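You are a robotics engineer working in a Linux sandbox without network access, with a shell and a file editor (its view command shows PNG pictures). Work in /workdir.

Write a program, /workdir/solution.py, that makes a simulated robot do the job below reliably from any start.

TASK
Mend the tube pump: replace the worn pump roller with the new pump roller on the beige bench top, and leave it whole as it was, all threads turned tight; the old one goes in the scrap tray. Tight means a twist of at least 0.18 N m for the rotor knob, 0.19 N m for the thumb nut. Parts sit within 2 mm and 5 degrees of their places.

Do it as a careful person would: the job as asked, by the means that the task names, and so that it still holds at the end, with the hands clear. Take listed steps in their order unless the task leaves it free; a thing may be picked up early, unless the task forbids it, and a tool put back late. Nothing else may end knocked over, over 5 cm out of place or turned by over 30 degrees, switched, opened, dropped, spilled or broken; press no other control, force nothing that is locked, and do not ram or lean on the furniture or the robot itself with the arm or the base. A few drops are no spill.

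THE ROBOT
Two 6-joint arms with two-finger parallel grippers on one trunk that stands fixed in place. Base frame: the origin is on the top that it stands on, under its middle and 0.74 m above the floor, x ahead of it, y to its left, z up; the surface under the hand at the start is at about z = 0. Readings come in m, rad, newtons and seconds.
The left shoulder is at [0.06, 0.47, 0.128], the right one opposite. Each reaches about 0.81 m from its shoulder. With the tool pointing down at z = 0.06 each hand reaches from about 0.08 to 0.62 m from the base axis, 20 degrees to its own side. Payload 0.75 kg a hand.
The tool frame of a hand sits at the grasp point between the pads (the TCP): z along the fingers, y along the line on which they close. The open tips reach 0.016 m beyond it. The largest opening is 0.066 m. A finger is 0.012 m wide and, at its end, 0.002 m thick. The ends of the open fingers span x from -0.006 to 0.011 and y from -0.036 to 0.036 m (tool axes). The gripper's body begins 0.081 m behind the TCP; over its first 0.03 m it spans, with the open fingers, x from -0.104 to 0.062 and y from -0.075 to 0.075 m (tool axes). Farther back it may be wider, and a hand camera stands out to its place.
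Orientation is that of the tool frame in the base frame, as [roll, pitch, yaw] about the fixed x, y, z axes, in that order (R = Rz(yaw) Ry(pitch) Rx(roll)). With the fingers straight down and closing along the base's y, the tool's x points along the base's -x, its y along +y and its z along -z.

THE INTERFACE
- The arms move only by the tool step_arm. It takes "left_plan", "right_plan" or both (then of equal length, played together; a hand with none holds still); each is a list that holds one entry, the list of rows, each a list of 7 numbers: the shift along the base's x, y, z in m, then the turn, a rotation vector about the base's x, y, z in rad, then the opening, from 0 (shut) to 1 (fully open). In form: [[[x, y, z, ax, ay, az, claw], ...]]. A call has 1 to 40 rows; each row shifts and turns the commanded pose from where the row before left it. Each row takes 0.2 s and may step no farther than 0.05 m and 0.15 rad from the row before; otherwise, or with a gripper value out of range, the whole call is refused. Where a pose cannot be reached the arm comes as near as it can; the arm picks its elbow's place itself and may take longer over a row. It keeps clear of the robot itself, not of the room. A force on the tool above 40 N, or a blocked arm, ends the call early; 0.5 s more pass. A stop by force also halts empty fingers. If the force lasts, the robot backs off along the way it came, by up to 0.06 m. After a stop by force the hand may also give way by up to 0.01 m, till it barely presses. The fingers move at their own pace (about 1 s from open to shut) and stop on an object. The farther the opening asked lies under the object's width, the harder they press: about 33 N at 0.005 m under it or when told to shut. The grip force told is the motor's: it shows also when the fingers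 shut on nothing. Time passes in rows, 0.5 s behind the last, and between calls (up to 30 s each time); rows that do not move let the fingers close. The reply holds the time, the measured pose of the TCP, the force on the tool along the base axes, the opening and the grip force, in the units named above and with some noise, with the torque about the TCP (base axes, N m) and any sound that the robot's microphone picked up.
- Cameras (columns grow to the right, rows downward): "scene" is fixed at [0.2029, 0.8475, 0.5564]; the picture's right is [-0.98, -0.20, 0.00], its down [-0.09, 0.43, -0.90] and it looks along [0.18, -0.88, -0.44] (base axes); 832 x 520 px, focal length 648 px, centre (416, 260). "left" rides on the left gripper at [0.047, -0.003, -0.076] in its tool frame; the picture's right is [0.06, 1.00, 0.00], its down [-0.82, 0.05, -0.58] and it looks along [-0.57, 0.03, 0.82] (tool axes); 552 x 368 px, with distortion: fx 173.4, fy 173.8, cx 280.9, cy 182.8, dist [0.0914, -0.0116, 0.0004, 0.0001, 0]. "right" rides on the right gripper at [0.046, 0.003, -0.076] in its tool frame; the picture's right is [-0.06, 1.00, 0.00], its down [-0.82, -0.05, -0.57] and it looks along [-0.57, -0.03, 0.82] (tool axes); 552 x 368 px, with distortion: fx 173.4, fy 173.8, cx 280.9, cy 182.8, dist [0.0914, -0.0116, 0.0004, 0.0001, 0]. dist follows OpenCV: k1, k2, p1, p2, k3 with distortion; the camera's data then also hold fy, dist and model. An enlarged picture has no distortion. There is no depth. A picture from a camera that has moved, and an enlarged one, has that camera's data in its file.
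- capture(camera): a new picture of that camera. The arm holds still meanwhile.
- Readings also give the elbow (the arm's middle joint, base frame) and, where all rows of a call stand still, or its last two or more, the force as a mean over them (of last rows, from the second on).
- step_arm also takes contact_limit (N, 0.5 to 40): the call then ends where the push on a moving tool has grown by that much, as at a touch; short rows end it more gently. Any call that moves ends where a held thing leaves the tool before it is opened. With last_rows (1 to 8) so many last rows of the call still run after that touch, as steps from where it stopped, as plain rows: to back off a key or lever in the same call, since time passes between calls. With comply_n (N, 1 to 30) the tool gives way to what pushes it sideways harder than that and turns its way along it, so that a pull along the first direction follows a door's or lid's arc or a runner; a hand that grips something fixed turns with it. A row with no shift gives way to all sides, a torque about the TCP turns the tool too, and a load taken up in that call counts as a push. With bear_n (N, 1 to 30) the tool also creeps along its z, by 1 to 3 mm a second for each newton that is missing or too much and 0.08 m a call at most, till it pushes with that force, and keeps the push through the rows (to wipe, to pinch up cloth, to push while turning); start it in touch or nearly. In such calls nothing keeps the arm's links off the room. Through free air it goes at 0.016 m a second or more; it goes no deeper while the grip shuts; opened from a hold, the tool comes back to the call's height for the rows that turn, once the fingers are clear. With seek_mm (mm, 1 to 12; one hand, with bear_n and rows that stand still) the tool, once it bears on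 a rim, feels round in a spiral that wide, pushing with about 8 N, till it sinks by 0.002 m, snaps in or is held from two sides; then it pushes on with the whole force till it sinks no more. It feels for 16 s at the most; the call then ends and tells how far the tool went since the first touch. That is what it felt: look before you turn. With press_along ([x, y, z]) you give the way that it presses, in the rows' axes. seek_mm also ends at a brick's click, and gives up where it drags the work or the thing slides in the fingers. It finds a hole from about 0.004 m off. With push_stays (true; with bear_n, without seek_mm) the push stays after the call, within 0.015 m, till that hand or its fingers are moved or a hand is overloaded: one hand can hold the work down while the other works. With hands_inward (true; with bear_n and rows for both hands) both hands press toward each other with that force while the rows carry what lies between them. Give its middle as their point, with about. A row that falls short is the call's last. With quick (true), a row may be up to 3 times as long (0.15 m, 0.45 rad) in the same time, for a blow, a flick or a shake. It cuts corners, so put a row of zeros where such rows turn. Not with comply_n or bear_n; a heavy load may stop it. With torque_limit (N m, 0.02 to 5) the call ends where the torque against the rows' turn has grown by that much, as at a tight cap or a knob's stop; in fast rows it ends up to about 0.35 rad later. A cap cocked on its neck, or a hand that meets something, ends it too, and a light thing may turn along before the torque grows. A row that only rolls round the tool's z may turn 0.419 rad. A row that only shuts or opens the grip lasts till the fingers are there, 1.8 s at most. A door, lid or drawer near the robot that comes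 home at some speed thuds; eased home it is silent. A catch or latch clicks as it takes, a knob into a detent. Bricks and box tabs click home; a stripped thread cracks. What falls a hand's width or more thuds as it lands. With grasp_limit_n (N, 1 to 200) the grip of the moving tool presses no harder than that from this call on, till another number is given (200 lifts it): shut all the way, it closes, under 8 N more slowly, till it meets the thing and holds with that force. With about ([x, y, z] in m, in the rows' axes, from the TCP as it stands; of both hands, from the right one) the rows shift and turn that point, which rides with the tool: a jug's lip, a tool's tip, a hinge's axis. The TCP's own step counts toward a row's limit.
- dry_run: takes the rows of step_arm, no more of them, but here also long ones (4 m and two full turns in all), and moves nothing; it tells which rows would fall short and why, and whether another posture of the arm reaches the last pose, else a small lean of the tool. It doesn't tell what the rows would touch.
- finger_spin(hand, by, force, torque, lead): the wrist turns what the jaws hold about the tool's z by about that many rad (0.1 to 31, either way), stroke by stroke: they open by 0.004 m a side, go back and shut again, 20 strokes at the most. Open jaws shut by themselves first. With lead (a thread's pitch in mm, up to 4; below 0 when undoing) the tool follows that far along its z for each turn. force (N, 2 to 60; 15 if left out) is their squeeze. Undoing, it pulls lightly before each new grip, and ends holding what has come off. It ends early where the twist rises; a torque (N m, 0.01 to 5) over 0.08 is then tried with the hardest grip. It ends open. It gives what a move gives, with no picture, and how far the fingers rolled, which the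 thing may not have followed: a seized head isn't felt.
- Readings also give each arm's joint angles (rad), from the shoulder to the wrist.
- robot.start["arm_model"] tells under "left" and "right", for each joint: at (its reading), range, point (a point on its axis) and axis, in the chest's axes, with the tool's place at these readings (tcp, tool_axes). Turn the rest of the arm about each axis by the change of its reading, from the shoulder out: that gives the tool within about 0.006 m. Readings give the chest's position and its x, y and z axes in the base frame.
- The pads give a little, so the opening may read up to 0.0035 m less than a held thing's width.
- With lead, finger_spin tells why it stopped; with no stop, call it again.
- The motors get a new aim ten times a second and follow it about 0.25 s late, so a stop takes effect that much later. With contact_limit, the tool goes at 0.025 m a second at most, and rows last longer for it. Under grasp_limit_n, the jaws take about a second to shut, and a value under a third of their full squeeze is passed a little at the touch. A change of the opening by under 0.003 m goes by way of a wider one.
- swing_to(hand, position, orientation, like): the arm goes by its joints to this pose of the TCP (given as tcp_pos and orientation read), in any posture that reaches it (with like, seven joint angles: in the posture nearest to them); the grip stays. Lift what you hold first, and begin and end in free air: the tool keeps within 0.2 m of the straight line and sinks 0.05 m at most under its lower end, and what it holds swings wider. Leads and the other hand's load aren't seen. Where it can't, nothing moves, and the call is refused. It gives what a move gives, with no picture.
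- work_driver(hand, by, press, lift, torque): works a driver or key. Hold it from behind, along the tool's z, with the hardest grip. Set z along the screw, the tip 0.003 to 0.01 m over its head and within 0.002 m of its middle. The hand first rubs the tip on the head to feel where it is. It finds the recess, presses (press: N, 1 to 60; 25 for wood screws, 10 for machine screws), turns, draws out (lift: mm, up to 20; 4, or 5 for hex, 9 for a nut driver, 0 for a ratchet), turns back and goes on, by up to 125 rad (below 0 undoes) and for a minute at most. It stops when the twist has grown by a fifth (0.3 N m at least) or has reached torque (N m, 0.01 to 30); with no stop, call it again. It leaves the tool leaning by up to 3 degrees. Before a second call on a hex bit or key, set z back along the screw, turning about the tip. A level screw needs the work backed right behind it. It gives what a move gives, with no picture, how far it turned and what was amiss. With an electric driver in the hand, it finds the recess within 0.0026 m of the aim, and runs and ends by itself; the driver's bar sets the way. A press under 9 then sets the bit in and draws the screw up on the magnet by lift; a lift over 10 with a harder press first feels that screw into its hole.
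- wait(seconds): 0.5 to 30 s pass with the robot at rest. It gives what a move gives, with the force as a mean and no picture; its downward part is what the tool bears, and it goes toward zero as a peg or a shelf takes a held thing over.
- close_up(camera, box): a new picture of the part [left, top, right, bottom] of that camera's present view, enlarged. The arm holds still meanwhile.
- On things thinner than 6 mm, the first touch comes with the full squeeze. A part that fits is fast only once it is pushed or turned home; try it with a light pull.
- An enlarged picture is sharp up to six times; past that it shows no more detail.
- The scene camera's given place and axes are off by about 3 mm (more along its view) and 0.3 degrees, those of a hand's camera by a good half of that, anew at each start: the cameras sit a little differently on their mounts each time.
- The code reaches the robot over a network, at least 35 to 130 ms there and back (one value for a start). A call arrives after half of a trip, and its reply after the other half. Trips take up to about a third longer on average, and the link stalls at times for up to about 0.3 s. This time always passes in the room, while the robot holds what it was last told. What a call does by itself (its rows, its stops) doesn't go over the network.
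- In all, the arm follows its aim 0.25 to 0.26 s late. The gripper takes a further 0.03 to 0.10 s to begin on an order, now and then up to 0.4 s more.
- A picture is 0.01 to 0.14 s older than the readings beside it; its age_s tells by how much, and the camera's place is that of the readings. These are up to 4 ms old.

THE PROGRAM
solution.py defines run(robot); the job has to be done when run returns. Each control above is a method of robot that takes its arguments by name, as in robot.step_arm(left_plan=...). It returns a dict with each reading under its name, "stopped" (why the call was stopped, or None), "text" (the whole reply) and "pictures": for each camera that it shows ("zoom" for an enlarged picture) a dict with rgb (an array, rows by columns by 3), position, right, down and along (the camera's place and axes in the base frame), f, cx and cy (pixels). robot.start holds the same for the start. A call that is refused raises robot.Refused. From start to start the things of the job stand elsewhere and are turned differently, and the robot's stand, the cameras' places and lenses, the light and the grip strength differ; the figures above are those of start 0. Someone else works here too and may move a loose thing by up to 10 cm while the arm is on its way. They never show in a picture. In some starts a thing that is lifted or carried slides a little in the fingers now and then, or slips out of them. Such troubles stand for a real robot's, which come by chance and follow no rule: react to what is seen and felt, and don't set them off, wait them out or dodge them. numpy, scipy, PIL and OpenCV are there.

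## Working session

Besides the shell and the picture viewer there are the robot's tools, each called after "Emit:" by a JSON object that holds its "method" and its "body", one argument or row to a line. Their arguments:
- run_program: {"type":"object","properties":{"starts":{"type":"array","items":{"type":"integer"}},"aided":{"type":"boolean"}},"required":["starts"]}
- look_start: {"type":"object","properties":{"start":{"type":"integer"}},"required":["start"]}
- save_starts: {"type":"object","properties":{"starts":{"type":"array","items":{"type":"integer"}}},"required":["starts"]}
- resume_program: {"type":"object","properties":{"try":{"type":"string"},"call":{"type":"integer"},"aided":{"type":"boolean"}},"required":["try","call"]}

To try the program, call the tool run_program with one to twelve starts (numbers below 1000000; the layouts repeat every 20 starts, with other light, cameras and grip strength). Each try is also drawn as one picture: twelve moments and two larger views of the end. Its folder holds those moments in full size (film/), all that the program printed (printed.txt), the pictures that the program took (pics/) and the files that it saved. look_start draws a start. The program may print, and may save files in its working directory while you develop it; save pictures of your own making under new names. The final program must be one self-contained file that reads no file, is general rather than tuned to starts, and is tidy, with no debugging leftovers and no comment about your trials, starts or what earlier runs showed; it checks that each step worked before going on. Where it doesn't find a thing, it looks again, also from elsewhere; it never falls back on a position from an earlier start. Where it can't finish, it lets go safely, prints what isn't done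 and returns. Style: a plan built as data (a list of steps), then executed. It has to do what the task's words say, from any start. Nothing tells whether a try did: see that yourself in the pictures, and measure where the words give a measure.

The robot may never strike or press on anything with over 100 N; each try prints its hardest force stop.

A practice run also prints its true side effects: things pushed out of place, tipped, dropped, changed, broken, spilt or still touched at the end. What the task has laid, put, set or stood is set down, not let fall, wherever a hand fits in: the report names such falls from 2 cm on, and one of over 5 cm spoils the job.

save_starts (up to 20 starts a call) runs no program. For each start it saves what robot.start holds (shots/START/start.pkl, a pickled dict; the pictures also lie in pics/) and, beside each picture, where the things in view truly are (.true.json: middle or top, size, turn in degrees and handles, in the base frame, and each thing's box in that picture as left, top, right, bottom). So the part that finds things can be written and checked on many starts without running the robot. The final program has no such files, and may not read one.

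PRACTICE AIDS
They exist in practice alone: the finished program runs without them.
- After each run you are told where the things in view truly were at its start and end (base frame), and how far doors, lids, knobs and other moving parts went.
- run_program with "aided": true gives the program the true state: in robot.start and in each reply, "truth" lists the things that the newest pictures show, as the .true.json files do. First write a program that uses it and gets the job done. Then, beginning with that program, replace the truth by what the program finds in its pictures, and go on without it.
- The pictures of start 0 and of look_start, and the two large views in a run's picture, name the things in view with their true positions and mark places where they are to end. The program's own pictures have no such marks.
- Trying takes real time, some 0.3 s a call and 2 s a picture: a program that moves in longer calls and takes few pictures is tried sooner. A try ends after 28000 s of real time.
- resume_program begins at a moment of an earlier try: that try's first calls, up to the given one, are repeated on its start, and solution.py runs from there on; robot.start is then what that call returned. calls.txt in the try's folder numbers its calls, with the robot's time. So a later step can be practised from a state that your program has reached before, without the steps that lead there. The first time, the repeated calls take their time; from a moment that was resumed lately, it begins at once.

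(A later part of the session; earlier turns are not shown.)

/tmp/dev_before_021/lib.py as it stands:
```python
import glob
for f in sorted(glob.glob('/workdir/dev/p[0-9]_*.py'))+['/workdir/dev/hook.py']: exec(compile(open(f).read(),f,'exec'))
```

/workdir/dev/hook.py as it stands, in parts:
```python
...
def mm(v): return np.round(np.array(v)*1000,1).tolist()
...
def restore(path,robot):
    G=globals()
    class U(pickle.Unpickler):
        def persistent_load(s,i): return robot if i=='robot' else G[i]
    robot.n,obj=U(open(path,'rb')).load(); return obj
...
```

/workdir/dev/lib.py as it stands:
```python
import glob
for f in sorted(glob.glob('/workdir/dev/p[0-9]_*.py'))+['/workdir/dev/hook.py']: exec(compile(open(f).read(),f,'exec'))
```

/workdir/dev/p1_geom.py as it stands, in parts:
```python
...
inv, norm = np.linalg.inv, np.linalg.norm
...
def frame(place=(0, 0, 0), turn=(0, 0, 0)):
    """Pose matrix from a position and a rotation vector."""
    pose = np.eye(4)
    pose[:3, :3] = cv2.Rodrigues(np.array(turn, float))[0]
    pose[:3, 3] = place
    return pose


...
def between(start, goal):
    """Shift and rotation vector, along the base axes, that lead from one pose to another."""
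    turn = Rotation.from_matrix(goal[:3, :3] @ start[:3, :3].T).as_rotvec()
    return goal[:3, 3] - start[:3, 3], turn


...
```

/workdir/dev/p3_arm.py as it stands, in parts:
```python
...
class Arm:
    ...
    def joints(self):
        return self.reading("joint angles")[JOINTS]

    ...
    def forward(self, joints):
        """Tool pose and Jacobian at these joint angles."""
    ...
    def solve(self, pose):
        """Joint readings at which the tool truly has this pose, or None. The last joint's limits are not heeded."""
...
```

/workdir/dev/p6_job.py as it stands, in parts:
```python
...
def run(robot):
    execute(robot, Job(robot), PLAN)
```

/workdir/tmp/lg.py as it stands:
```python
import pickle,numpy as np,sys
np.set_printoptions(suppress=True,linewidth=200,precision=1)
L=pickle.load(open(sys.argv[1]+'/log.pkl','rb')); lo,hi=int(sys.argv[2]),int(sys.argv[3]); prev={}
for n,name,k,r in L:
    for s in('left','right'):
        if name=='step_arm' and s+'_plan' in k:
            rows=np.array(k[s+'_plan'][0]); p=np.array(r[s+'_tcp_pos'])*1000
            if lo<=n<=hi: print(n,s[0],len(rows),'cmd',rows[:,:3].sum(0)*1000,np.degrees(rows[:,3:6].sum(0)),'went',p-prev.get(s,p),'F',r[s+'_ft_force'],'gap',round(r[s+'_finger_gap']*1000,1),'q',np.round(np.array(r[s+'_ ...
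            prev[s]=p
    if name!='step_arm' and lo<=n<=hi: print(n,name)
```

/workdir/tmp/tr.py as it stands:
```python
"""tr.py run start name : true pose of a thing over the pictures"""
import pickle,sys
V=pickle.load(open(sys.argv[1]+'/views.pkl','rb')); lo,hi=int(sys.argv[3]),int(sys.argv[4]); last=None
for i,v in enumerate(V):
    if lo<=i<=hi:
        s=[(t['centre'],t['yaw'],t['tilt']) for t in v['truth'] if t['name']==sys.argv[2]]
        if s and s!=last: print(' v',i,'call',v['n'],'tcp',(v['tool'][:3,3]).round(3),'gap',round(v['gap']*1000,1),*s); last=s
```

View /workdir/tmp/a.png

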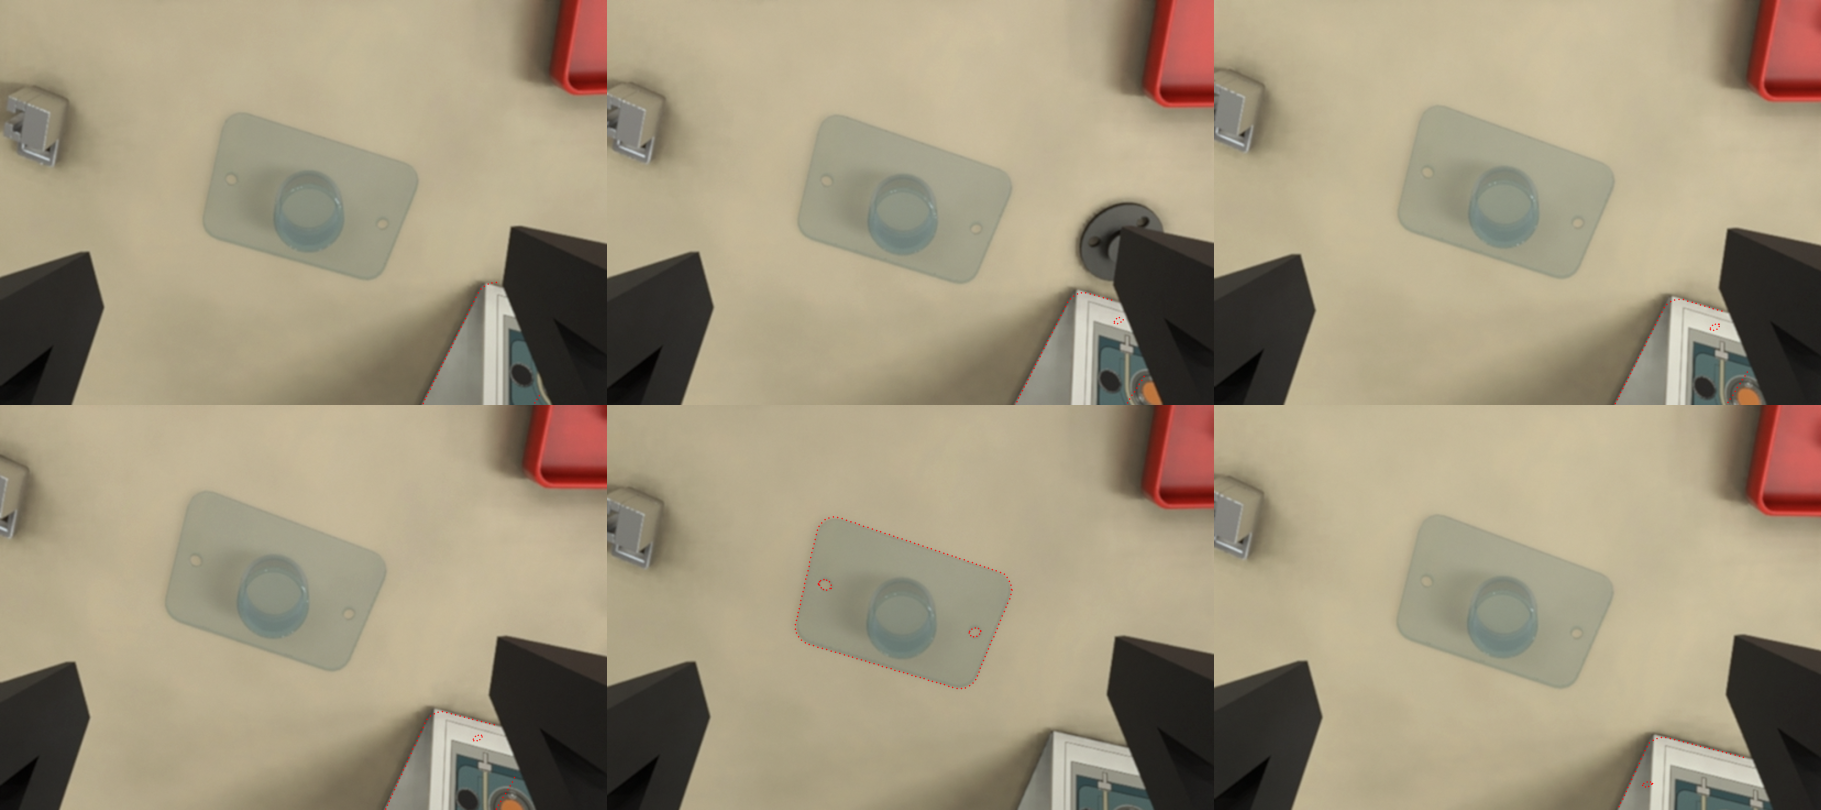

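```bash
cd /workdir; for s in 18 10 4 6 7 9; do echo "#### $s"; grep -B3 "^.*unscrew.*RAISED\|^Trouble: the hand has" runs/021_start$s/trace.txt | grep -v "^--\|pick(\|^Trouble\|refit_held" | cut -c1-150 | head -24; done
```

```text
#### 18
[104-104 t165] best_grip(right nut) 1.0074 left [0.0, 0.0, 38.0] tilt [0.0, 0.0] yaw -90.0
      v20 fit_pump 0.66/281 moved [-0.1, 0.1, -0.5] [-0.0, -0.0, -0.1]
    turn left -5.70 True turns 0.91 twist -0.05 at [-0.0, -0.2, -3.4] F[1.0, -2.0, 4.0] gap 21.6
[109-128 t197] unscrew(left right nut) RAISED Trouble the hand has strayed from the right nut F[3.0, -5.0, 1.0] gap 36.6
    turn right -5.70 True turns 2.72 twist -0.06 at [0.7, -0.2, 5.6] F[-2.0, -5.0, -5.0] gap 24.3
    turn right -5.69 True turns 3.62 twist -0.02 at [0.4, 0.2, 3.7] F[1.0, 1.0, 1.0] gap 22.7
    turn right -5.68 True turns 4.52 twist 0.02 at [0.8, 0.1, 7.5] F[1.0, -1.0, -4.0] gap 24.4
[172-200 t319] unscrew(right right nut) RAISED Trouble the hand has strayed from the right nut F[2.0, 1.0, 0.0] gap 36.9
    turn left 5.69 True turns 4.28 twist 0.02 at [-0.3, -1.6, 10.1] F[-0.0, 1.0, 0.0] gap 24.7
    turn left 5.70 True turns 3.38 twist 0.00 at [1.1, -0.1, -0.5] F[0.0, -0.0, -0.0] gap 22.6
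    turn left 5.69 True turns 2.47 twist 0.06 at [0.9, -0.6, -3.0] F[-1.0, 0.0, 2.0] gap 22.5
#### 10
[199-199 t305] best_grip(knob) 0.7023 left [0.0, 0.0, 20.0] tilt [0.0, 0.0] yaw -90.0
      v30 fit_pump 0.79/293 moved [1.8, 1.6, 2.8] [0.2, -0.3, -0.0]
    turn left -5.69 True turns 0.90 twist -0.01 at [0.4, -1.0, 5.0] F[-2.0, 5.0, -1.0] gap 25.9
[207-217 t332] unscrew(left knob) RAISED Trouble the hand has strayed from the knob F[3.0, -5.0, 1.0] gap 48.0
    turn left -5.68 True turns 1.81 twist -0.03 at [0.1, 0.0, 9.0] F[1.0, -2.0, -4.0] gap 26.8
    turn left -5.70 True turns 2.71 twist -0.05 at [-0.6, -0.1, 10.0] F[2.0, -3.0, 3.0] gap 27.3
    turn left -5.69 True turns 3.61 twist -0.01 at [0.1, -0.1, 14.1] F[1.0, -0.0, 0.0] gap 26.8
[265-295 t463] unscrew(left knob) RAISED Trouble the hand has strayed from the knob F[3.0, -6.0, 0.0] gap 48.1
    turn left -5.68 True turns 4.52 twist -0.02 at [0.7, 0.1, 10.5] F[-1.0, 2.0, -2.0] gap 26.5
    turn left -5.70 True turns 5.42 twist -0.02 at [0.5, 0.0, 12.0] F[1.0, -3.0, 8.0] gap 26.6
[354-357 t569] comes_up(left) False F[2.0, -3.0, 8.0] gap 26.3
[343-363 t577] unscrew(left knob) RAISED Trouble the hand has strayed from the knob F[-1.0, 3.0, -1.0] gap 48.4
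[688-688 t988] best_grip(knob) 0.6534 left [0.0, 0.0, 20.0] tilt [0.0, 0.0] yaw -90.0
   ! 689 None left hand out of reach, approached as far as the arm can: row 21 (row 21: the arm is stretched; short by 0.003 m and 0.105 rad)
      v149 fit_pump 0.75/194 moved [5.4, 1.5, 1.3] [-0.1, 0.0, -0.0]
===== tighten knob
[742-742 t1074] best_grip(knob) 0.6997 left [0.0, 0.0, 20.0] tilt [0.0, 0.0] yaw -90.0
      v167 fit_pump 0.79/297 moved [1.1, 0.5, 0.5] [0.1, -0.1, -0.0]
      v185 fit_pump 0.79/289 moved [0.6, 0.2, 0.2] [0.1, -0.1, 0.0]
    turn left 5.69 True turns 5.19 twist 0.04 at [0.5, 0.6, 11.7] F[1.0, -0.0, 1.0] gap 27.0
    turn left 5.69 True turns 4.29 twist 0.06 at [0.1, -0.0, 7.3] F[-3.0, 4.0, 1.0] gap 26.8
===== tighten knob
[865-865 t1267] best_grip(knob) 0.7000 left [0.0, 0.0, 20.0] tilt [0.0, 0.0] yaw -90.0
      v203 fit_pump 0.78/290 moved [0.9, 0.4, 0.6] [0.1, -0.1, -0.0]
#### 4
    turn right -5.69 True turns 0.90 twist -0.05 at [-1.2, 0.5, 10.3] F[-1.0, -2.0, -8.0] gap 26.2
    turn right -5.70 True turns 1.81 twist -0.01 at [-0.1, -1.0, 6.5] F[0.0, 0.0, -5.0] gap 26.5
    turn right -5.70 True turns 2.71 twist -0.03 at [-0.2, -0.6, 10.2] F[0.0, 1.0, -5.0] gap 26.7
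[188-210 t346] unscrew(right knob) RAISED Trouble the hand has strayed from the knob F[-1.0, 1.0, 0.0] gap 47.9
#### 6
[217-217 t333] best_grip(knob) 0.7619 right [0.0, 0.0, 20.0] tilt [0.0, 0.0] yaw -90.0
      v30 fit_pump 0.75/267 moved [-0.1, 1.1, -0.6] [-0.1, 0.1, -0.0]
    turn right -5.70 True turns 0.91 twist -0.05 at [-0.6, 1.0, 5.6] F[-2.0, -2.0, 0.0] gap 26.1
[222-232 t360] unscrew(right knob) RAISED Trouble the hand has strayed from the knob F[-3.0, -5.0, -1.0] gap 47.9
#### 7
      v121 fit_pump 0.70/256 moved [1.0, -0.0, -0.1] [-0.1, -0.2, -0.1]
    turn right 5.70 True turns 5.19 twist 0.04 at [-0.1, -0.4, 4.9] F[2.0, 3.0, 2.0] gap 24.7
    turn right 5.70 True turns 4.29 twist 0.03 at [0.8, -0.7, 3.1] F[2.0, 3.0, -0.0] gap 23.5
#### 9
    turn right -5.70 True turns 1.81 twist -0.05 at [-0.1, -1.1, 3.6] F[-1.0, -1.0, -8.0] gap 24.7
    turn right -5.69 True turns 2.71 twist -0.05 at [5.1, -3.4, 2.1] F[-1.0, -4.0, 3.0] gap 23.4
   ! 131 stopped in row 9 (right hand): the held thing left the tool; the commanded pose is now the measured one stopped in row 9 (right hand): the he
[101-131 t214] unscrew(right right nut) RAISED Trouble the right arm stopped: stopped in row 9 (right hand): the held thing left the tool; the command
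```

```bash
cd /workdir; python3 tmp/lg.py runs/021_start10 205 217 | cut -c1-200; echo; python3 tmp/lg.py runs/021_start18 109 128 | cut -c1-200; echo;  python3 tmp/lg.py runs/021_start4 199 210 | cut -c1-200
```

```text
205 l 1 cmd [-0.2 -0.7 -6.5] [-0.2  0.  -0.2] went [-0.1 -0.5 -9.9] F [3.4, -5.5, 2.4] gap 48.2 q [1.01, 0.82, 0.54, -0.01, 1.7, 1.0] 
206 l 1 cmd [ 0.  -0.3  3.3] [-0.1 -0.  -0.2] went [ 0.  -0.3  6.3] F [0.0, 0.8, -1.5] gap 48.2 q [1.01, 0.82, 0.52, -0.01, 1.7, 1.0] 
207 l 2 cmd [  0.6   0.1 -19.9] [2.1 0.7 0.2] went [ 0.4  1.3 -5.9] F [1.6, -1.2, 1.1] gap 48.2 q [1.01, 0.83, 0.52, -0.02, 1.71, 1.0] 
208 l 1 cmd [ -0.3  -1.4 -17.1] [ 1.2  0.6 -0. ] went [  0.5  -0.2 -16.9] F [-1.5, 2.6, -1.0] gap 48.2 q [1.01, 0.84, 0.56, -0.02, 1.68, 1.0] 
209 l 10 cmd [0. 0. 0.] [  12.7  -11.1 -219.8] went [-0.4 -1.4 -2.1] F [-3.0, 3.8, -1.4] gap 48.2 q [1.01, 0.85, 0.55, -0.02, 1.69, -2.84] 
210 l 1 cmd [0. 0. 0.] [0. 0. 0.] went [0.5 0.2 0. ] F [-1.8, 4.4, 0.5] gap 26.0 q [1.01, 0.85, 0.54, -0.02, 1.7, -2.84] 
211 l 14 cmd [0.  0.  0.9] [-18.7  16.4 324.9] went [-1.9 -0.5  0.6] F [-1.9, 5.0, -1.2] gap 25.9 q [1.01, 0.85, 0.54, -0.02, 1.7, 2.83] 
212 l 1 cmd [0. 0. 0.] [0. 0. 0.] went [ 0.3 -0.5  0.4] F [-1.0, 0.6, -0.9] gap 48.0 q [1.01, 0.86, 0.52, -0.02, 1.7, 2.84] 
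213 l 14 cmd [0. 0. 0.] [  18.7  -16.4 -324.9] went [ 0.6  0.5 -9.6] F [3.4, -3.6, -0.5] gap 48.0 q [1.01, 0.86, 0.55, -0.02, 1.69, -2.84] 
214 l 1 cmd [ 0.1  0.4 11. ] [ 0.1 -0.  -0. ] went [-0.4  0.5 20.5] F [-1.8, 4.3, -1.3] gap 48.0 q [1.01, 0.87, 0.47, -0.02, 1.75, -2.84] 
215 l 1 cmd [ 0.4 -0.1 -9.3] [-0.  -0.1  0.4] went [  1.3  -0.6 -16.4] F [1.9, -4.2, 1.4] gap 48.0 q [1.01, 0.88, 0.51, -0.03, 1.71, -2.84] 
216 l 1 cmd [-0.9  0.5  7. ] [0.1 0.2 0.4] went [-0.8  1.2 14.3] F [-0.5, 1.2, 0.9] gap 48.0 q [1.01, 0.88, 0.45, -0.03, 1.76, -2.84] 
217 l 1 cmd [-0.1 -0.6 -7.3] [-0.2  0.  -0. ] went [ -0.3  -0.7 -20.9] F [3.2, -5.4, 0.9] gap 48.0 q [1.01, 0.89, 0.51, -0.02, 1.72, -2.84] 

109 l 3 cmd [  0.3  -0.  -21.8] [1.9 1.4 0.1] went [-1.   1.1 -8. ] F [1.0, -1.8, 1.9] gap 36.6 q [0.99, 0.79, 0.56, -0.01, 1.71, 0.96] 
110 l 1 cmd [  0.7  -0.8 -16.8] [ 1.9  0.9 -0.1] went [  0.7   1.6 -16.3] F [0.1, -0.8, 0.7] gap 36.6 q [0.99, 0.82, 0.56, -0.02, 1.72, 0.96] 
111 l 1 cmd [-0.  -2.4 -0.5] [-0.  -0.1 -0.1] went [ 0.9 -1.3 -2.2] F [-3.1, 4.0, -1.0] gap 36.6 q [0.99, 0.83, 0.54, -0.02, 1.73, 0.96] 
112 l 10 cmd [0. 0. 0.] [  11.    -8.2 -218. ] went [ 0.9 -0.7 -0.7] F [1.2, -1.7, 0.5] gap 36.6 q [0.99, 0.85, 0.51, -0.02, 1.74, -2.85] 
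113 l 1 cmd [-1.9 -0.4  2.4] [-0.1  0.5 -0. ] went [-1.3  0.5  3.2] F [-3.3, 5.1, -1.0] gap 36.6 q [0.99, 0.85, 0.5, -0.02, 1.76, -2.85] 
114 l 1 cmd [-0.6 -0.9 -0.8] [-0.3  0.2  0.1] went [ 0.1 -1.8  0.3] F [0.8, -1.3, 1.5] gap 36.6 q [0.99, 0.85, 0.5, -0.01, 1.75, -2.85] 
115 l 1 cmd [-0.7  0.9 -1.2] [0.3 0.2 0.1] went [-1.8  1.  -2.2] F [-1.5, 3.5, -1.3] gap 36.6 q [0.99, 0.85, 0.51, -0.01, 1.75, -2.85] 
116 l 1 cmd [ 1.1 -0.1  1. ] [-0.  -0.3  0.2] went [ 0.4 -0.4 -2.5] F [0.1, 0.2, 0.1] gap 36.6 q [0.99, 0.85, 0.52, -0.01, 1.74, -2.85] 
117 l 1 cmd [0. 0. 0.] [0. 0. 0.] went [0.3 0.2 0.1] F [-0.3, 2.6, -0.1] gap 21.9 q [0.99, 0.85, 0.52, -0.01, 1.74, -2.85] 
118 l 14 cmd [0.  0.  0.9] [-13.1  13.1 325.9] went [0.2 0.1 0. ] F [1.1, -1.9, 4.5] gap 21.6 q [1.0, 0.86, 0.5, -0.02, 1.76, 2.84] 
119 l 1 cmd [0. 0. 0.] [0. 0. 0.] went [ 0.2 -0.1 -0.1] F [1.3, -2.5, 0.9] gap 36.6 q [1.0, 0.86, 0.5, -0.02, 1.75, 2.84] 
120 l 1 cmd [0.  0.  4.5] [0. 0. 0.] went [-1.2  0.2  9.6] F [-2.6, 4.7, -1.0] gap 36.6 q [1.0, 0.86, 0.47, -0.01, 1.78, 2.85] 
121 l 1 cmd [ 1.2 -0.1 -5.2] [-0.  -0.3 -0.2] went [  1.3  -1.4 -12.7] F [2.5, -4.1, 2.2] gap 36.6 q [1.0, 0.86, 0.51, -0.01, 1.74, 2.85] 
122 l 1 cmd [-0.1  1.3  7.5] [ 0.4  0.  -0.3] went [-1.6  2.2 13.1] F [-3.2, 4.4, -0.5] gap 36.6 q [1.0, 0.86, 0.46, -0.02, 1.79, 2.84] 
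123 l 1 cmd [ 1.5 -0.9 -5.6] [-0.3 -0.4  0.3] went [ 3.4 -1.7 -7.9] F [2.4, -3.9, 0.9] gap 36.6 q [1.0, 0.86, 0.49, -0.02, 1.76, 2.85] 
124 l 14 cmd [0. 0. 0.] [  17.3  -12.7 -325.7] went [-0.4 -0.2 -2.8] F [0.0, 0.2, -0.1] gap 36.6 q [1.0, 0.86, 0.5, -0.02, 1.75, -2.85] 
125 l 1 cmd [-1.5  1.   5.2] [ 0.3  0.4 -0. ] went [-0.8  2.   6.9] F [-1.2, 1.0, -0.1] gap 36.6 q [1.0, 0.86, 0.47, -0.02, 1.78, -2.85] 
126 l 1 cmd [-0.7 -1.  -1.7] [-0.3  0.2  0. ] went [-0.4 -0.5  2.3] F [-3.6, 4.4, -1.7] gap 36.6 q [1.0, 0.86, 0.47, -0.02, 1.78, -2.85] 
127 l 1 cmd [-0.3 -0.5 -4. ] [-0.2  0.1  0. ] went [ 0.2 -1.1 -1.2] F [0.4, -0.2, 0.0] gap 36.6 q [1.0, 0.86, 0.47, -0.02, 1.77, -2.85] 
128 l 1 cmd [-0.5  0.6 -2.8] [ 0.2  0.1 -0.1] went [ -0.3  -0.3 -10.3] F [3.0, -4.7, 0.9] gap 36.6 q [1.0, 0.86, 0.51, -0.02, 1.75, -2.85] 

199 r 1 cmd [0. 0. 0.] [0. 0. 0.] went [-0.8 -0.8  0.3] F [3.1, 2.7, 1.2] gap 26.5 q [1.05, 0.66, 0.9, 0.04, 1.56, 2.85] 
200 r 14 cmd [0.  0.  0.9] [  1.6 -24.  325.6] went [-0.3  0.3  1.1] F [0.0, 0.0, -4.9] gap 26.5 q [1.05, 0.66, 0.89, 0.04, 1.57, -2.84] 
201 r 1 cmd [0. 0. 0.] [0. 0. 0.] went [0.1 0.  0.3] F [0.6, 1.3, 0.7] gap 47.4 q [1.05, 0.66, 0.89, 0.04, 1.57, -2.85] 
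202 r 14 cmd [0. 0. 0.] [  -1.6   24.  -325.7] went [0.5 0.1 1.9] F [0.9, 3.1, 1.0] gap 47.4 q [1.05, 0.66, 0.89, 0.04, 1.57, 2.85] 
203 r 1 cmd [0. 0. 0.] [0. 0. 0.] went [-0.5  0.2  0.4] F [-0.3, 2.4, -0.4] gap 26.7 q [1.05, 0.66, 0.89, 0.04, 1.57, 2.85] 
204 r 14 cmd [0.  0.  0.9] [  1.6 -24.  325.6] went [ 0.2 -0.2  1.1] F [0.2, 1.4, -4.8] gap 26.7 q [1.05, 0.66, 0.89, 0.04, 1.57, -2.84] 
205 r 1 cmd [0. 0. 0.] [0. 0. 0.] went [0.2 0.  0.2] F [-0.5, 0.3, -0.9] gap 47.9 q [1.05, 0.66, 0.88, 0.04, 1.57, -2.85] 
206 r 14 cmd [0. 0. 0.] [  -1.6   24.  -325.5] went [0.6 0.2 3. ] F [1.2, 3.7, 0.7] gap 47.9 q [1.05, 0.66, 0.88, 0.04, 1.58, 2.85] 
207 r 1 cmd [-0.1 -0.4 -4.7] [-0.1  0.  -0. ] went [-0.2  0.  -7.5] F [2.2, 5.0, 0.6] gap 47.9 q [1.05, 0.66, 0.9, 0.04, 1.55, 2.85] 
208 r 1 cmd [ 0.1 -0.4  2.8] [-0.1 -0.   0.1] went [-1.  -2.6  1.1] F [-0.5, -2.6, -0.8] gap 47.9 q [1.05, 0.66, 0.9, 0.04, 1.57, 2.85] 
209 r 1 cmd [1.1 2.2 1.6] [-0.3  0.3  0. ] went [0.9 1.8 8.1] F [-1.1, -3.0, -0.4] gap 47.9 q [1.05, 0.66, 0.87, 0.04, 1.58, 2.85] 
210 r 1 cmd [ 0.2  0.4 -6.5] [ 0.1 -0.   0.1] went [1.  2.2 1. ] F [-1.0, 0.9, 0.4] gap 47.9 q [1.05, 0.66, 0.87, 0.04, 1.58, 2.85] 
```

```bash
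cd /workdir; cat > tmp/jq.py <<'E'
exec(open('/workdir/dev/lib.py').read())
import sys,types
def joint_log(run):
    st=pickle.load(open('shots/%s/start.pkl'%(int(run.split('start')[1])%20),'rb'))
    rob=types.SimpleNamespace(start=st,n=0,truth=None)
    job=restore(run+'/state_look_round_.pkl',rob)
    L=pickle.load(open(run+'/log.pkl','rb')); cmd={}; out=[]
    arms={a.side:a for a in job.arms}
    for n,name,k,r in L:
        for s,a in arms.items():
            if s+'_tcp_pos' not in r: continue
            a.readings.update({x:y for x,y in r.items() if x.startswith(('left_','right_'))})
            moved=False
            if name=='swing_to' and k['hand']==s:
                T=frame(k['position']); T[:3,:3]=Rotation.from_euler('xyz',k['orientation']).as_matrix(); cmd[s]=T; moved=True
            if name=='step_arm' and s+'_plan' in k and s in cmd:
                moved=True
                for row in k[s+'_plan'][0]:
                    T=cmd[s].copy(); T[:3,3]+=row[:3]; T[:3,:3]=frame(turn=row[3:6])[:3,:3]@T[:3,:3]; cmd[s]=T
                if r['stopped'] or 'out of reach' in r['text']: del cmd[s]; moved=False
            if moved:
                q=a.joints.copy(); goal=a.forward(q)[0]@inv(a.read_pose)@cmd[s]; qc=q.copy()
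                for _ in range(30):
                    now,Jm=a.forward(qc); e=np.concatenate(between(now,goal)); qc+=Jm.T@np.linalg.solve(Jm@Jm.T+1e-6*np.eye(6),e)
                out.append((n,s,name,qc,q,cmd[s].copy(),a.read_pose,a.force,a.gap,len(k.get(s+'_plan',[[]])[0])))
    return out
if __name__=='__main__':
    prev=None
    for n,s,name,qc,q,C,R,F,gap,rows in joint_log(sys.argv[1]):
        if int(sys.argv[2])<=n<=int(sys.argv[3]):
            f=lambda v:' '.join(f'{x*1000:5.0f}' for x in v[:5])
            print(n,s[0],rows,'dcmd',f(qc-prev[0]) if prev else '','| dq',f(q-prev[1]) if prev else '','| lag',f(qc-q),'| off',mm(C[:3,3]-R[:3,3]),round(gap*1000))
        prev=(qc,q)
E
python3 tmp/jq.py runs/021_start10 199 217;python3 tmp/jq.py runs/021_start18 106 128
```

```text
200 l 15 dcmd   464  1046 -1877    -1  1020 | dq   465  1063 -1918     0  1042 | lag    -1   -30    34     1   -30 | off [1.1, -0.5, 7.7] 48
202 l 1 dcmd   -10   -48   115    23   -71 | dq    -6   -23   101    19   -70 | lag    -5   -55    48     5   -32 | off [0.7, 2.4, 17.2] 48
203 l 1 dcmd    -2   -20     3     6     7 | dq    -5   -14    14    12     3 | lag    -2   -61    37    -0   -28 | off [0.2, 1.8, 23.8] 48
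204 l 1 dcmd    -0    17   -51     3    34 | dq     0    -1   -39     0    27 | lag    -2   -43    25     2   -21 | off [0.2, 0.9, 17.2] 48
205 l 1 dcmd    -1   -17    52     5   -39 | dq     0   -13    56     2   -41 | lag    -3   -47    21     5   -20 | off [0.2, 0.8, 20.5] 48
206 l 1 dcmd     0     8   -25     1    18 | dq     0    -3   -14     2     9 | lag    -2   -36    10     4   -11 | off [0.2, 0.8, 17.5] 48
207 l 2 dcmd     2    28    11   -11    -4 | dq     0    10     0    -7     5 | lag    -0   -17    22    -0   -20 | off [0.3, -0.4, 3.6] 48
208 l 1 dcmd     3    20    19    -3   -16 | dq     0     9    39     0   -29 | lag     3    -7     1    -3    -7 | off [-0.5, -1.6, 3.4] 48
209 l 10 dcmd    -1    -1     3    -1    -2 | dq     2    14   -19    -4    10 | lag     1   -22    23    -0   -19 | off [-0.1, -0.2, 5.5] 48
210 l 1 dcmd    -1    -2     3     1    -1 | dq    -2     3    -6     2     5 | lag     2   -26    32    -1   -25 | off [-0.6, -0.4, 5.5] 26
211 l 14 dcmd     1     0    -3     0     1 | dq     4    -1     0     0     2 | lag    -2   -25    28    -1   -25 | off [1.3, 0.1, 5.8] 26
212 l 1 dcmd     0     1    -3     1     1 | dq     0     7   -15     2     7 | lag    -1   -30    40    -2   -31 | off [1.0, 0.6, 5.4] 48
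213 l 14 dcmd     1     3    -4    -2     3 | dq     0     5    24    -4   -17 | lag    -1   -33    12     1   -11 | off [0.4, 0.1, 15.0] 48
214 l 1 dcmd    -1    21   -79    -0    59 | dq     0     3   -77     0    59 | lag    -1   -15    10     0   -10 | off [0.9, 0.0, 5.5] 48
215 l 1 dcmd     1   -20    71    -3   -52 | dq     0     9    39    -3   -33 | lag    -1   -44    42     1   -30 | off [-0.0, 0.6, 12.6] 48
216 l 1 dcmd     0    12   -47    -0    37 | dq     0     4   -56    -2    45 | lag    -1   -36    51     2   -38 | off [-0.1, -0.1, 5.3] 48
217 l 1 dcmd     0   -11    46     2   -37 | dq     0     8    56     4   -42 | lag    -0   -55    41     1   -32 | off [0.2, -0.1, 18.9] 48
107 l 1 dcmd   -10   -95   242    43  -133 | dq    -3   -62   220    37  -124 | lag    -7   -52    40     5   -26 | off [1.4, 3.4, 17.8] 37
108 l 1 dcmd    -6   -37    28     6    -9 | dq    -5   -30    19     3    -1 | lag    -8   -60    49     7   -34 | off [1.0, 3.6, 19.0] 37
109 l 3 dcmd    -2    27    20     2   -10 | dq    -4    -9    42     9   -25 | lag    -6   -23    27    -0   -19 | off [2.3, 2.5, 5.2] 37
110 l 1 dcmd     3    45   -27    -7    20 | dq     0    32    -5    -5    12 | lag    -3   -11     5    -2   -11 | off [2.2, 0.0, 4.6] 37
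111 l 1 dcmd     3    13   -21    -1     8 | dq     0    15   -19     0     9 | lag     0   -12     3    -3   -11 | off [1.3, -1.1, 6.3] 37
112 l 10 dcmd     0    -2    -1    -3    -0 | dq     0    12   -25    -4    12 | lag     0   -26    26    -2   -24 | off [0.4, -0.4, 7.0] 37
113 l 1 dcmd    -0     5   -15    10    13 | dq     0     2   -12     4    13 | lag    -0   -23    24     4   -24 | off [-0.2, -1.3, 6.2] 37
114 l 1 dcmd     0     2     1     3    -2 | dq     0     0     0     3    -7 | lag     0   -22    25     5   -18 | off [-0.8, -0.4, 5.0] 37
115 l 1 dcmd     0    -4    11     1    -3 | dq     0     0     7     5     3 | lag     0   -26    28     0   -25 | off [0.2, -0.5, 6.1] 37
116 l 1 dcmd     0     2    -6    -5     1 | dq     0     0     9     0    -9 | lag     0   -24    13    -4   -15 | off [0.9, -0.2, 9.6] 37
117 l 1 dcmd    -0    -1     3     1    -2 | dq     0     0     0    -1     0 | lag     0   -25    16    -2   -17 | off [0.6, -0.4, 9.5] 22
118 l 14 dcmd    -0     4   -12     1     9 | dq     2     7   -14    -7    11 | lag    -2   -28    18     6   -18 | off [0.4, -0.5, 10.4] 22
119 l 1 dcmd     0     2    -4    -1     2 | dq     0     0     0     0    -2 | lag    -2   -26    14     5   -14 | off [0.2, -0.4, 10.5] 37
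120 l 1 dcmd    -1    13   -38     1    27 | dq     0     2   -35     3    28 | lag    -3   -15    11     3   -16 | off [1.4, -0.6, 5.3] 37
121 l 1 dcmd     0   -20    54    -4   -42 | dq     0     0    42     0   -37 | lag    -2   -35    24    -1   -20 | off [1.3, 0.7, 12.9] 37
122 l 1 dcmd    -0    21   -68    -6    54 | dq     0     0   -47    -2    46 | lag    -2   -14     3    -4   -13 | off [2.8, -0.2, 7.3] 37
123 l 1 dcmd    -0   -12    45    -1   -39 | dq     0     2    26    -8   -33 | lag    -3   -29    23     2   -18 | off [0.9, 0.6, 9.7] 37
124 l 14 dcmd     0    -4     8    -1    -6 | dq     0     0    10     1    -7 | lag    -3   -33    20    -0   -17 | off [1.3, 0.8, 12.5] 37
125 l 1 dcmd     1    15   -49     3    41 | dq     0     0   -26    -1    27 | lag    -2   -18    -3     4    -3 | off [0.6, -0.2, 10.7] 37
126 l 1 dcmd     0    -4    14     5   -11 | dq     0     0    -7     3     4 | lag    -2   -21    19     6   -19 | off [0.3, -0.8, 6.7] 37
127 l 1 dcmd    -0    -8    29     5   -23 | dq     0     0     3     4    -9 | lag    -2   -30    44     7   -33 | off [-0.2, -0.2, 3.9] 37
128 l 1 dcmd     0    -7    25    -1   -11 | dq     0     0    37     1   -22 | lag    -2   -37    32     5   -21 | off [-0.4, 0.7, 11.4] 37
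```

```bash
cd /workdir; python3 tmp/lg.py runs/021_start9 96 131 | cut -c1-210; python3 tmp/tr.py runs/021_start9 'pump drive' 0 999 | cut -c1-150|head; grep -n "  turn" runs/021_start9/trace.txt | head -12
```

```text
96 r 16 cmd [ 164.6  346.8 -134.4] [ 0.5 -1.4 28.4] went [ 164.3  343.6 -143.1] F [-3.1, -5.2, -1.3] gap 37.0 q [1.06, 0.72, 0.64, 0.04, 1.75, 0.56] 
97 swing_to
98 close_up
99 r 1 cmd [-2.5  1.8  1.8] [ 1.6 -0.9 -0.1] went [ -0.8   2.4 -15.8] F [3.4, 5.5, 1.0] gap 37.0 q [1.06, 0.73, 0.67, 0.04, 1.73, 0.56] 
100 r 1 cmd [-1.9 -1.8 12.6] [ 1.4 -0.7 -0. ] went [-1.  -1.2 13.8] F [2.3, 4.8, 1.6] gap 37.0 q [1.06, 0.69, 0.7, 0.04, 1.7, 0.56] 
101 r 3 cmd [ -1.1  -0.3 -22.9] [-0.3  0.2 -0.2] went [ -3.   -1.4 -22.9] F [3.0, 6.0, 1.3] gap 37.0 q [1.07, 0.66, 0.82, 0.04, 1.61, 0.57] 
102 r 1 cmd [ 2.   0.9 -4. ] [ 0.1 -0.  -0. ] went [ 0.2  0.4 -1. ] F [1.1, 3.1, 0.2] gap 37.0 q [1.07, 0.66, 0.83, 0.04, 1.61, 0.57] 
103 r 6 cmd [0. 0. 0.] [   1.    12.3 -130.1] went [ 0.7  0.2 -2.8] F [0.1, -0.1, -0.9] gap 37.0 q [1.07, 0.66, 0.84, 0.04, 1.6, 2.84] 
104 r 1 cmd [ 1.1  0.3 -0.2] [ 0.1 -0.3 -0. ] went [0.8 0.  0.4] F [0.3, 2.6, 0.2] gap 37.0 q [1.07, 0.66, 0.84, 0.04, 1.6, 2.84] 
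105 r 1 cmd [0. 0. 0.] [0. 0. 0.] went [-0.7 -0.5 -0.3] F [0.4, 1.9, 0.2] gap 22.9 q [1.07, 0.66, 0.84, 0.04, 1.6, 2.84] 
106 r 14 cmd [0.  0.  0.9] [ -4.3 -31.2 324.8] went [-0.6  0.2  1. ] F [-0.8, -1.7, -5.9] gap 22.8 q [1.07, 0.66, 0.83, 0.04, 1.6, -2.85] 
107 r 1 cmd [0. 0. 0.] [0. 0. 0.] went [0.6 0.3 1. ] F [0.7, 0.0, -0.9] gap 36.7 q [1.07, 0.66, 0.83, 0.03, 1.6, -2.85] 
108 r 14 cmd [0. 0. 0.] [   4.3   31.2 -324.9] went [0.9 0.4 0. ] F [1.3, 2.4, -1.0] gap 36.7 q [1.07, 0.66, 0.83, 0.04, 1.6, 2.84] 
109 r 1 cmd [0. 0. 0.] [0. 0. 0.] went [-1.  -0.1  0.3] F [0.5, 2.1, 0.1] gap 24.7 q [1.07, 0.66, 0.83, 0.04, 1.6, 2.85] 
110 r 14 cmd [0.  0.  0.9] [ -4.3 -31.2 324.9] went [-0.1  0.1  1. ] F [-0.6, -1.2, -8.1] gap 24.7 q [1.07, 0.66, 0.83, 0.04, 1.6, -2.84] 
111 r 1 cmd [0. 0. 0.] [0. 0. 0.] went [0.1 0.  4. ] F [-1.5, -2.0, -1.1] gap 37.2 q [1.07, 0.66, 0.81, 0.04, 1.62, -2.84] 
112 r 1 cmd [ 1.  -0.2 -5.7] [-0.  -0.3 -0. ] went [  1.6   0.7 -10.4] F [2.7, 3.6, 0.8] gap 37.2 q [1.07, 0.66, 0.84, 0.03, 1.58, -2.85] 
113 r 1 cmd [-0.6 -0.8  4.6] [-0.2  0.2 -0.1] went [-1.3 -1.9  0.5] F [0.7, 1.0, -0.7] gap 37.2 q [1.07, 0.66, 0.84, 0.03, 1.59, -2.85] 
114 r 1 cmd [0.7 1.1 4.1] [ 0.3 -0.2 -0.1] went [0.4 0.6 9.2] F [-0.5, -2.7, -1.4] gap 37.2 q [1.07, 0.66, 0.82, 0.03, 1.61, -2.85] 
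115 r 1 cmd [ 0.3  0.5 -5.1] [ 0.1 -0.1 -0.1] went [ 1.9  2.2 -2.5] F [1.6, 4.1, 1.2] gap 37.2 q [1.07, 0.66, 0.82, 0.03, 1.59, -2.84] 
116 r 14 cmd [0. 0. 0.] [   7.    32.  -324.4] went [-0.7 -0.9 -1.8] F [-0.5, -1.0, -1.0] gap 37.2 q [1.07, 0.66, 0.83, 0.03, 1.59, 2.84] 
117 r 1 cmd [-0.9 -0.9 -0.7] [-0.2  0.2 -0. ] went [-0.5 -1.1  2.5] F [-1.2, -2.3, -0.6] gap 37.2 q [1.07, 0.66, 0.82, 0.03, 1.6, 2.84] 
118 r 1 cmd [-0.3  0.2 -3.2] [0.1 0.1 0.4] went [ 0.5  1.6 -4.3] F [2.3, 4.9, 1.9] gap 37.2 q [1.07, 0.66, 0.84, 0.03, 1.58, 2.84] 
119 r 1 cmd [-0.8 -1.3  1.1] [-0.4  0.2  0.4] went [-0.2 -0.4 -0.1] F [2.0, 3.1, 0.8] gap 37.2 q [1.07, 0.66, 0.84, 0.03, 1.59, 2.84] 
120 r 1 cmd [-0.6 -1.   1.2] [-0.3  0.2 -0. ] went [-2.  -3.7  0. ] F [-1.2, -0.8, -0.9] gap 37.2 q [1.07, 0.66, 0.84, 0.03, 1.61, 2.84] 
121 r 1 cmd [0. 0. 0.] [0. 0. 0.] went [-0.1  0.4  0.3] F [1.3, 2.2, -0.5] gap 23.3 q [1.07, 0.66, 0.84, 0.04, 1.6, 2.84] 
122 r 14 cmd [0.  0.  0.9] [ -2.3 -27.2 324.6] went [-2.1 -2.6  0.9] F [-1.2, -4.5, 3.2] gap 23.4 q [1.07, 0.66, 0.83, 0.03, 1.62, -2.84] 
123 r 1 cmd [0. 0. 0.] [0. 0. 0.] went [1.6 2.9 0.1] F [2.0, 3.9, 1.1] gap 36.7 q [1.07, 0.66, 0.84, 0.03, 1.61, -2.85] 
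124 r 1 cmd [1.9 2.  0.7] [0.4 0.2 0. ] went [1.5 1.  9.4] F [-2.4, -4.3, -2.1] gap 36.7 q [1.07, 0.65, 0.81, 0.04, 1.62, -2.85] 
125 r 1 cmd [ 0.5  1.1 -8.6] [ 0.3 -0.1  0.1] went [ 1.9  2.1 -9.9] F [1.8, 4.3, 0.8] gap 36.7 q [1.06, 0.66, 0.84, 0.04, 1.58, -2.86] 
126 r 14 cmd [0. 0. 0.] [   2.    31.1 -325.4] went [-0.1  0.  -2. ] F [1.0, 2.4, -0.1] gap 36.7 q [1.06, 0.66, 0.84, 0.04, 1.58, 2.84] 
127 r 1 cmd [-1.3 -1.   3.4] [-0.3  0.4  0. ] went [-1.2 -2.8  0.1] F [-1.3, -1.9, -1.0] gap 36.7 q [1.06, 0.66, 0.85, 0.04, 1.59, 2.84] 
128 r 1 cmd [-0.1  1.8  3.2] [0.5 0.  0.3] went [-0.3  0.7  3.8] F [-1.5, -2.6, -1.1] gap 36.7 q [1.06, 0.66, 0.83, 0.04, 1.6, 2.84] 
129 r 1 cmd [ 0.2  1.1 -0.6] [ 0.3 -0.1  0.2] went [-0.4  0.6  1. ] F [-2.3, -2.9, -1.4] gap 36.7 q [1.06, 0.66, 0.83, 0.05, 1.6, 2.84] 
130 r 1 cmd [0. 0. 0.] [0. 0. 0.] went [-0.5  1.7  0.1] F [-1.2, -4.0, -0.5] gap 23.9 q [1.06, 0.66, 0.83, 0.05, 1.59, 2.84] 
131 r 14 cmd [0.  0.  0.9] [  0.3 -34.  324.2] went [ 8.6 -9.3  2.3] F [-0.1, -2.5, 2.5] gap 8.4 q [1.04, 0.65, 0.83, 0.04, 1.62, 0.23] ['stopped in row 9 (right hand): the held thing left the tool; the command
 v 0 call 3 tcp [ 0.15  -0.35   0.327] gap 65.9 ([0.32, 0.05, 0.06], -90.0, 0)
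 v 21 call 136 tcp [ 0.151 -0.351  0.327] gap 66.1 ([0.336, 0.054, 0.06], -80.0, 0)
 v 48 call 308 tcp [0.334 0.049 0.164] gap 26.2 ([0.337, 0.055, 0.06], -79.0, 0)
 v 85 call 534 tcp [0.334 0.05  0.183] gap 47.5 ([0.336, 0.055, 0.06], -80.0, 0)
 v 103 call 674 tcp [0.326 0.099 0.195] gap 36.7 ([0.336, 0.055, 0.06], -79.0, 0)
12:    turn left -5.70 True turns 0.90 twist -0.02 at [0.4, -0.1, 1.3] F[-1.0, 1.0, -3.0] gap 23.2
13:    turn left -5.70 True turns 1.81 twist 0.02 at [0.8, -0.1, 1.8] F[2.0, 0.0, -5.0] gap 23.6
14:    turn left -5.70 True turns 2.71 twist -0.01 at [0.3, -0.2, 2.9] F[-1.0, 1.0, 0.0] gap 23.6
15:    turn left -5.70 True turns 3.62 twist -0.03 at [0.6, -0.2, 3.8] F[2.0, 1.0, -5.0] gap 23.2
16:    turn left -5.70 True turns 4.52 twist -0.04 at [0.3, -0.1, 4.7] F[-0.0, 1.0, -4.0] gap 22.7
17:    turn left -5.69 True turns 5.43 twist -0.01 at [0.5, -0.1, 5.9] F[1.0, -1.0, -0.0] gap 23.6
19:    turn left -5.70 True turns 6.33 twist -0.01 at [0.3, -0.3, 8.4] F[-0.0, 0.0, -0.0] gap 24.8
35:    turn right -5.70 True turns 0.91 twist -0.02 at [0.6, -1.5, 1.3] F[-1.0, -2.0, -6.0] gap 22.8
36:    turn right -5.70 True turns 1.81 twist -0.05 at [-0.1, -1.1, 3.6] F[-1.0, -1.0, -8.0] gap 24.7
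37:    turn right -5.69 True turns 2.71 twist -0.05 at [5.1, -3.4, 2.1] F[-1.0, -4.0, 3.0] gap 23.4
57:    turn right -5.70 True turns 3.62 twist -0.04 at [-0.7, 0.3, 1.0] F[-1.0, -2.0, -3.0] gap 22.8
58:    turn right -5.70 True turns 4.52 twist -0.01 at [-0.3, -0.4, 10.9] F[-1.0, -1.0, -5.0] gap 25.0
```

```bash
cd /workdir; python3 - <<'E'
import pickle,glob,numpy as np
for f in sorted(glob.glob('/workdir/runs/0[12][0-9]_start*/log.pkl')):
    try: L=pickle.load(open(f,'rb'))
    except Exception as e: continue
    for i,e in enumerate(L):
        if len(e)!=4: break
        n,name,k,r=e
        if r.get('stopped') and 'left the tool' in r['stopped']:
            s='left' if 'left hand' in r['stopped'] else 'right'
            p=[x for x in L[:i] if s+'_tcp_pos' in x[3]][-1][3]
            print(f.split('/')[-2],n,s,'from',p[s+'_tcp_pos'],'to',r[s+'_tcp_pos'],'gap',p[s+'_finger_gap'],r[s+'_finger_gap'],r['stopped'][:18],len(k.get(s+'_plan',[[]])[0]),[l[:100] for l in r['text'].split('\n') if 'sound' in l or 'heard' in l or 'thud' in l])
E
python3 tmp/tr.py runs/021_start0 'rotor knob' 0 999 | cut -c1-150|head -12; python3 tmp/tr.py runs/021_start6 'rotor disc' 0 999 | cut -c1-150|head -12
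```

```text
021_start0 174 left from [0.1659, 0.2302, 0.0697] to [0.1655, 0.2312, 0.0668] gap 0.0291 0.0 stopped in row 1 ( 3 []
021_start0 479 left from [0.3661, 0.2948, 0.0349] to [0.3495, 0.1611, 0.1537] gap 0.0263 0.0003 stopped in row 11  14 ['heard: thud']
021_start14 996 left from [0.3336, 0.2005, 0.0427] to [0.335, 0.1994, 0.0458] gap 0.0207 0.0002 stopped in row 1 ( 12 []
021_start4 312 right from [0.3216, -0.0013, 0.1655] to [0.3118, -0.0797, 0.1634] gap 0.0216 0.0 stopped in row 6 ( 14 []
021_start6 456 left from [0.384, 0.2367, 0.0462] to [0.3728, -0.0021, 0.1531] gap 0.0209 0.0002 stopped in row 13  13 ['heard: thud']
021_start6 566 right from [0.3673, 0.0082, 0.1383] to [0.3895, -0.0045, 0.143] gap 0.027 0.0002 stopped in row 9 ( 9 []
021_start9 131 right from [0.3143, 0.0079, 0.1551] to [0.3229, -0.0014, 0.1574] gap 0.0239 0.0084 stopped in row 9 ( 14 []
 v 0 call 3 tcp [ 0.15  -0.35   0.327] gap 66.0 ([0.32, 0.05, 0.122], -90.0, 0)
 v 48 call 272 tcp [0.326 0.05  0.164] gap 26.2 ([0.32, 0.051, 0.154], 26.0, 1)
 v 49 call 274 tcp [0.37  0.297 0.157] gap 26.2 ([0.366, 0.293, 0.148], -138.0, 3)
 v 50 call 276 tcp [0.367 0.299 0.068] gap 26.2 ([0.364, 0.294, 0.059], -140.0, 1)
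 v 51 call 286 tcp [0.363 0.302 0.057] gap 48.5 ([0.366, 0.294, 0.01], -139.0, 0)
 v 86 call 478 tcp [0.37  0.298 0.035] gap 26.3 ([0.366, 0.294, 0.026], -139.0, 0)
 v 87 call 485 tcp [ 0.15  -0.349  0.32 ] gap 65.5 ([0.364, 0.275, 0.01], -120.0, 0)
 v 107 call 538 tcp [0.367 0.28  0.032] gap 26.3 ([0.363, 0.277, 0.024], -120.0, 2)
 v 108 call 540 tcp [0.33  0.051 0.157] gap 26.3 ([0.325, 0.049, 0.148], -35.0, 3)
 v 110 call 544 tcp [0.325 0.048 0.141] gap 26.3 ([0.32, 0.048, 0.132], 73.0, 2)
 v 112 call 582 tcp [0.325 0.05  0.178] gap 47.6 ([0.32, 0.05, 0.127], 105.0, 0)
 v 114 call 641 tcp [0.327 0.053 0.169] gap 47.9 ([0.32, 0.05, 0.122], 41.0, 0)
 v 0 call 3 tcp [ 0.15  -0.351  0.325] gap 66.2 ([0.37, 0.0, 0.105], -90.0, 0)
 v 16 call 94 tcp [0.369 0.05  0.189] gap 23.9 ([0.37, 0.001, 0.105], -89.0, 0)
 v 21 call 176 tcp [ 0.37  -0.051  0.187] gap 22.5 ([0.37, 0.0, 0.105], -90.0, 0)
 v 55 call 349 tcp [0.367 0.001 0.15 ] gap 21.0 ([0.37, 0.0, 0.132], -90.0, 1)
 v 56 call 351 tcp [0.383 0.223 0.159] gap 21.0 ([0.384, 0.221, 0.142], -104.0, 2)
 v 57 call 353 tcp [0.381 0.225 0.073] gap 21.0 ([0.384, 0.224, 0.057], -104.0, 1)
 v 58 call 364 tcp [0.379 0.228 0.054] gap 41.4 ([0.389, 0.233, 0.007], -105.0, 0)
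 v 74 call 455 tcp [0.382 0.239 0.045] gap 20.9 ([0.384, 0.239, 0.029], -108.0, 1)
 v 75 call 462 tcp [ 0.151 -0.348  0.32 ] gap 66.3 ([0.386, 0.1, 0.007], -115.0, 0)
 v 96 call 519 tcp [0.381 0.108 0.04 ] gap 20.3 ([0.382, 0.105, 0.024], -116.0, 2)
 v 97 call 521 tcp [ 0.369 -0.002  0.168] gap 20.3 ([0.37, -0.005, 0.151], -90.0, 1)
 v 99 call 524 tcp [0.372 0.002 0.15 ] gap 20.3 ([0.372, 0.0, 0.133], -90.0, 2)
```

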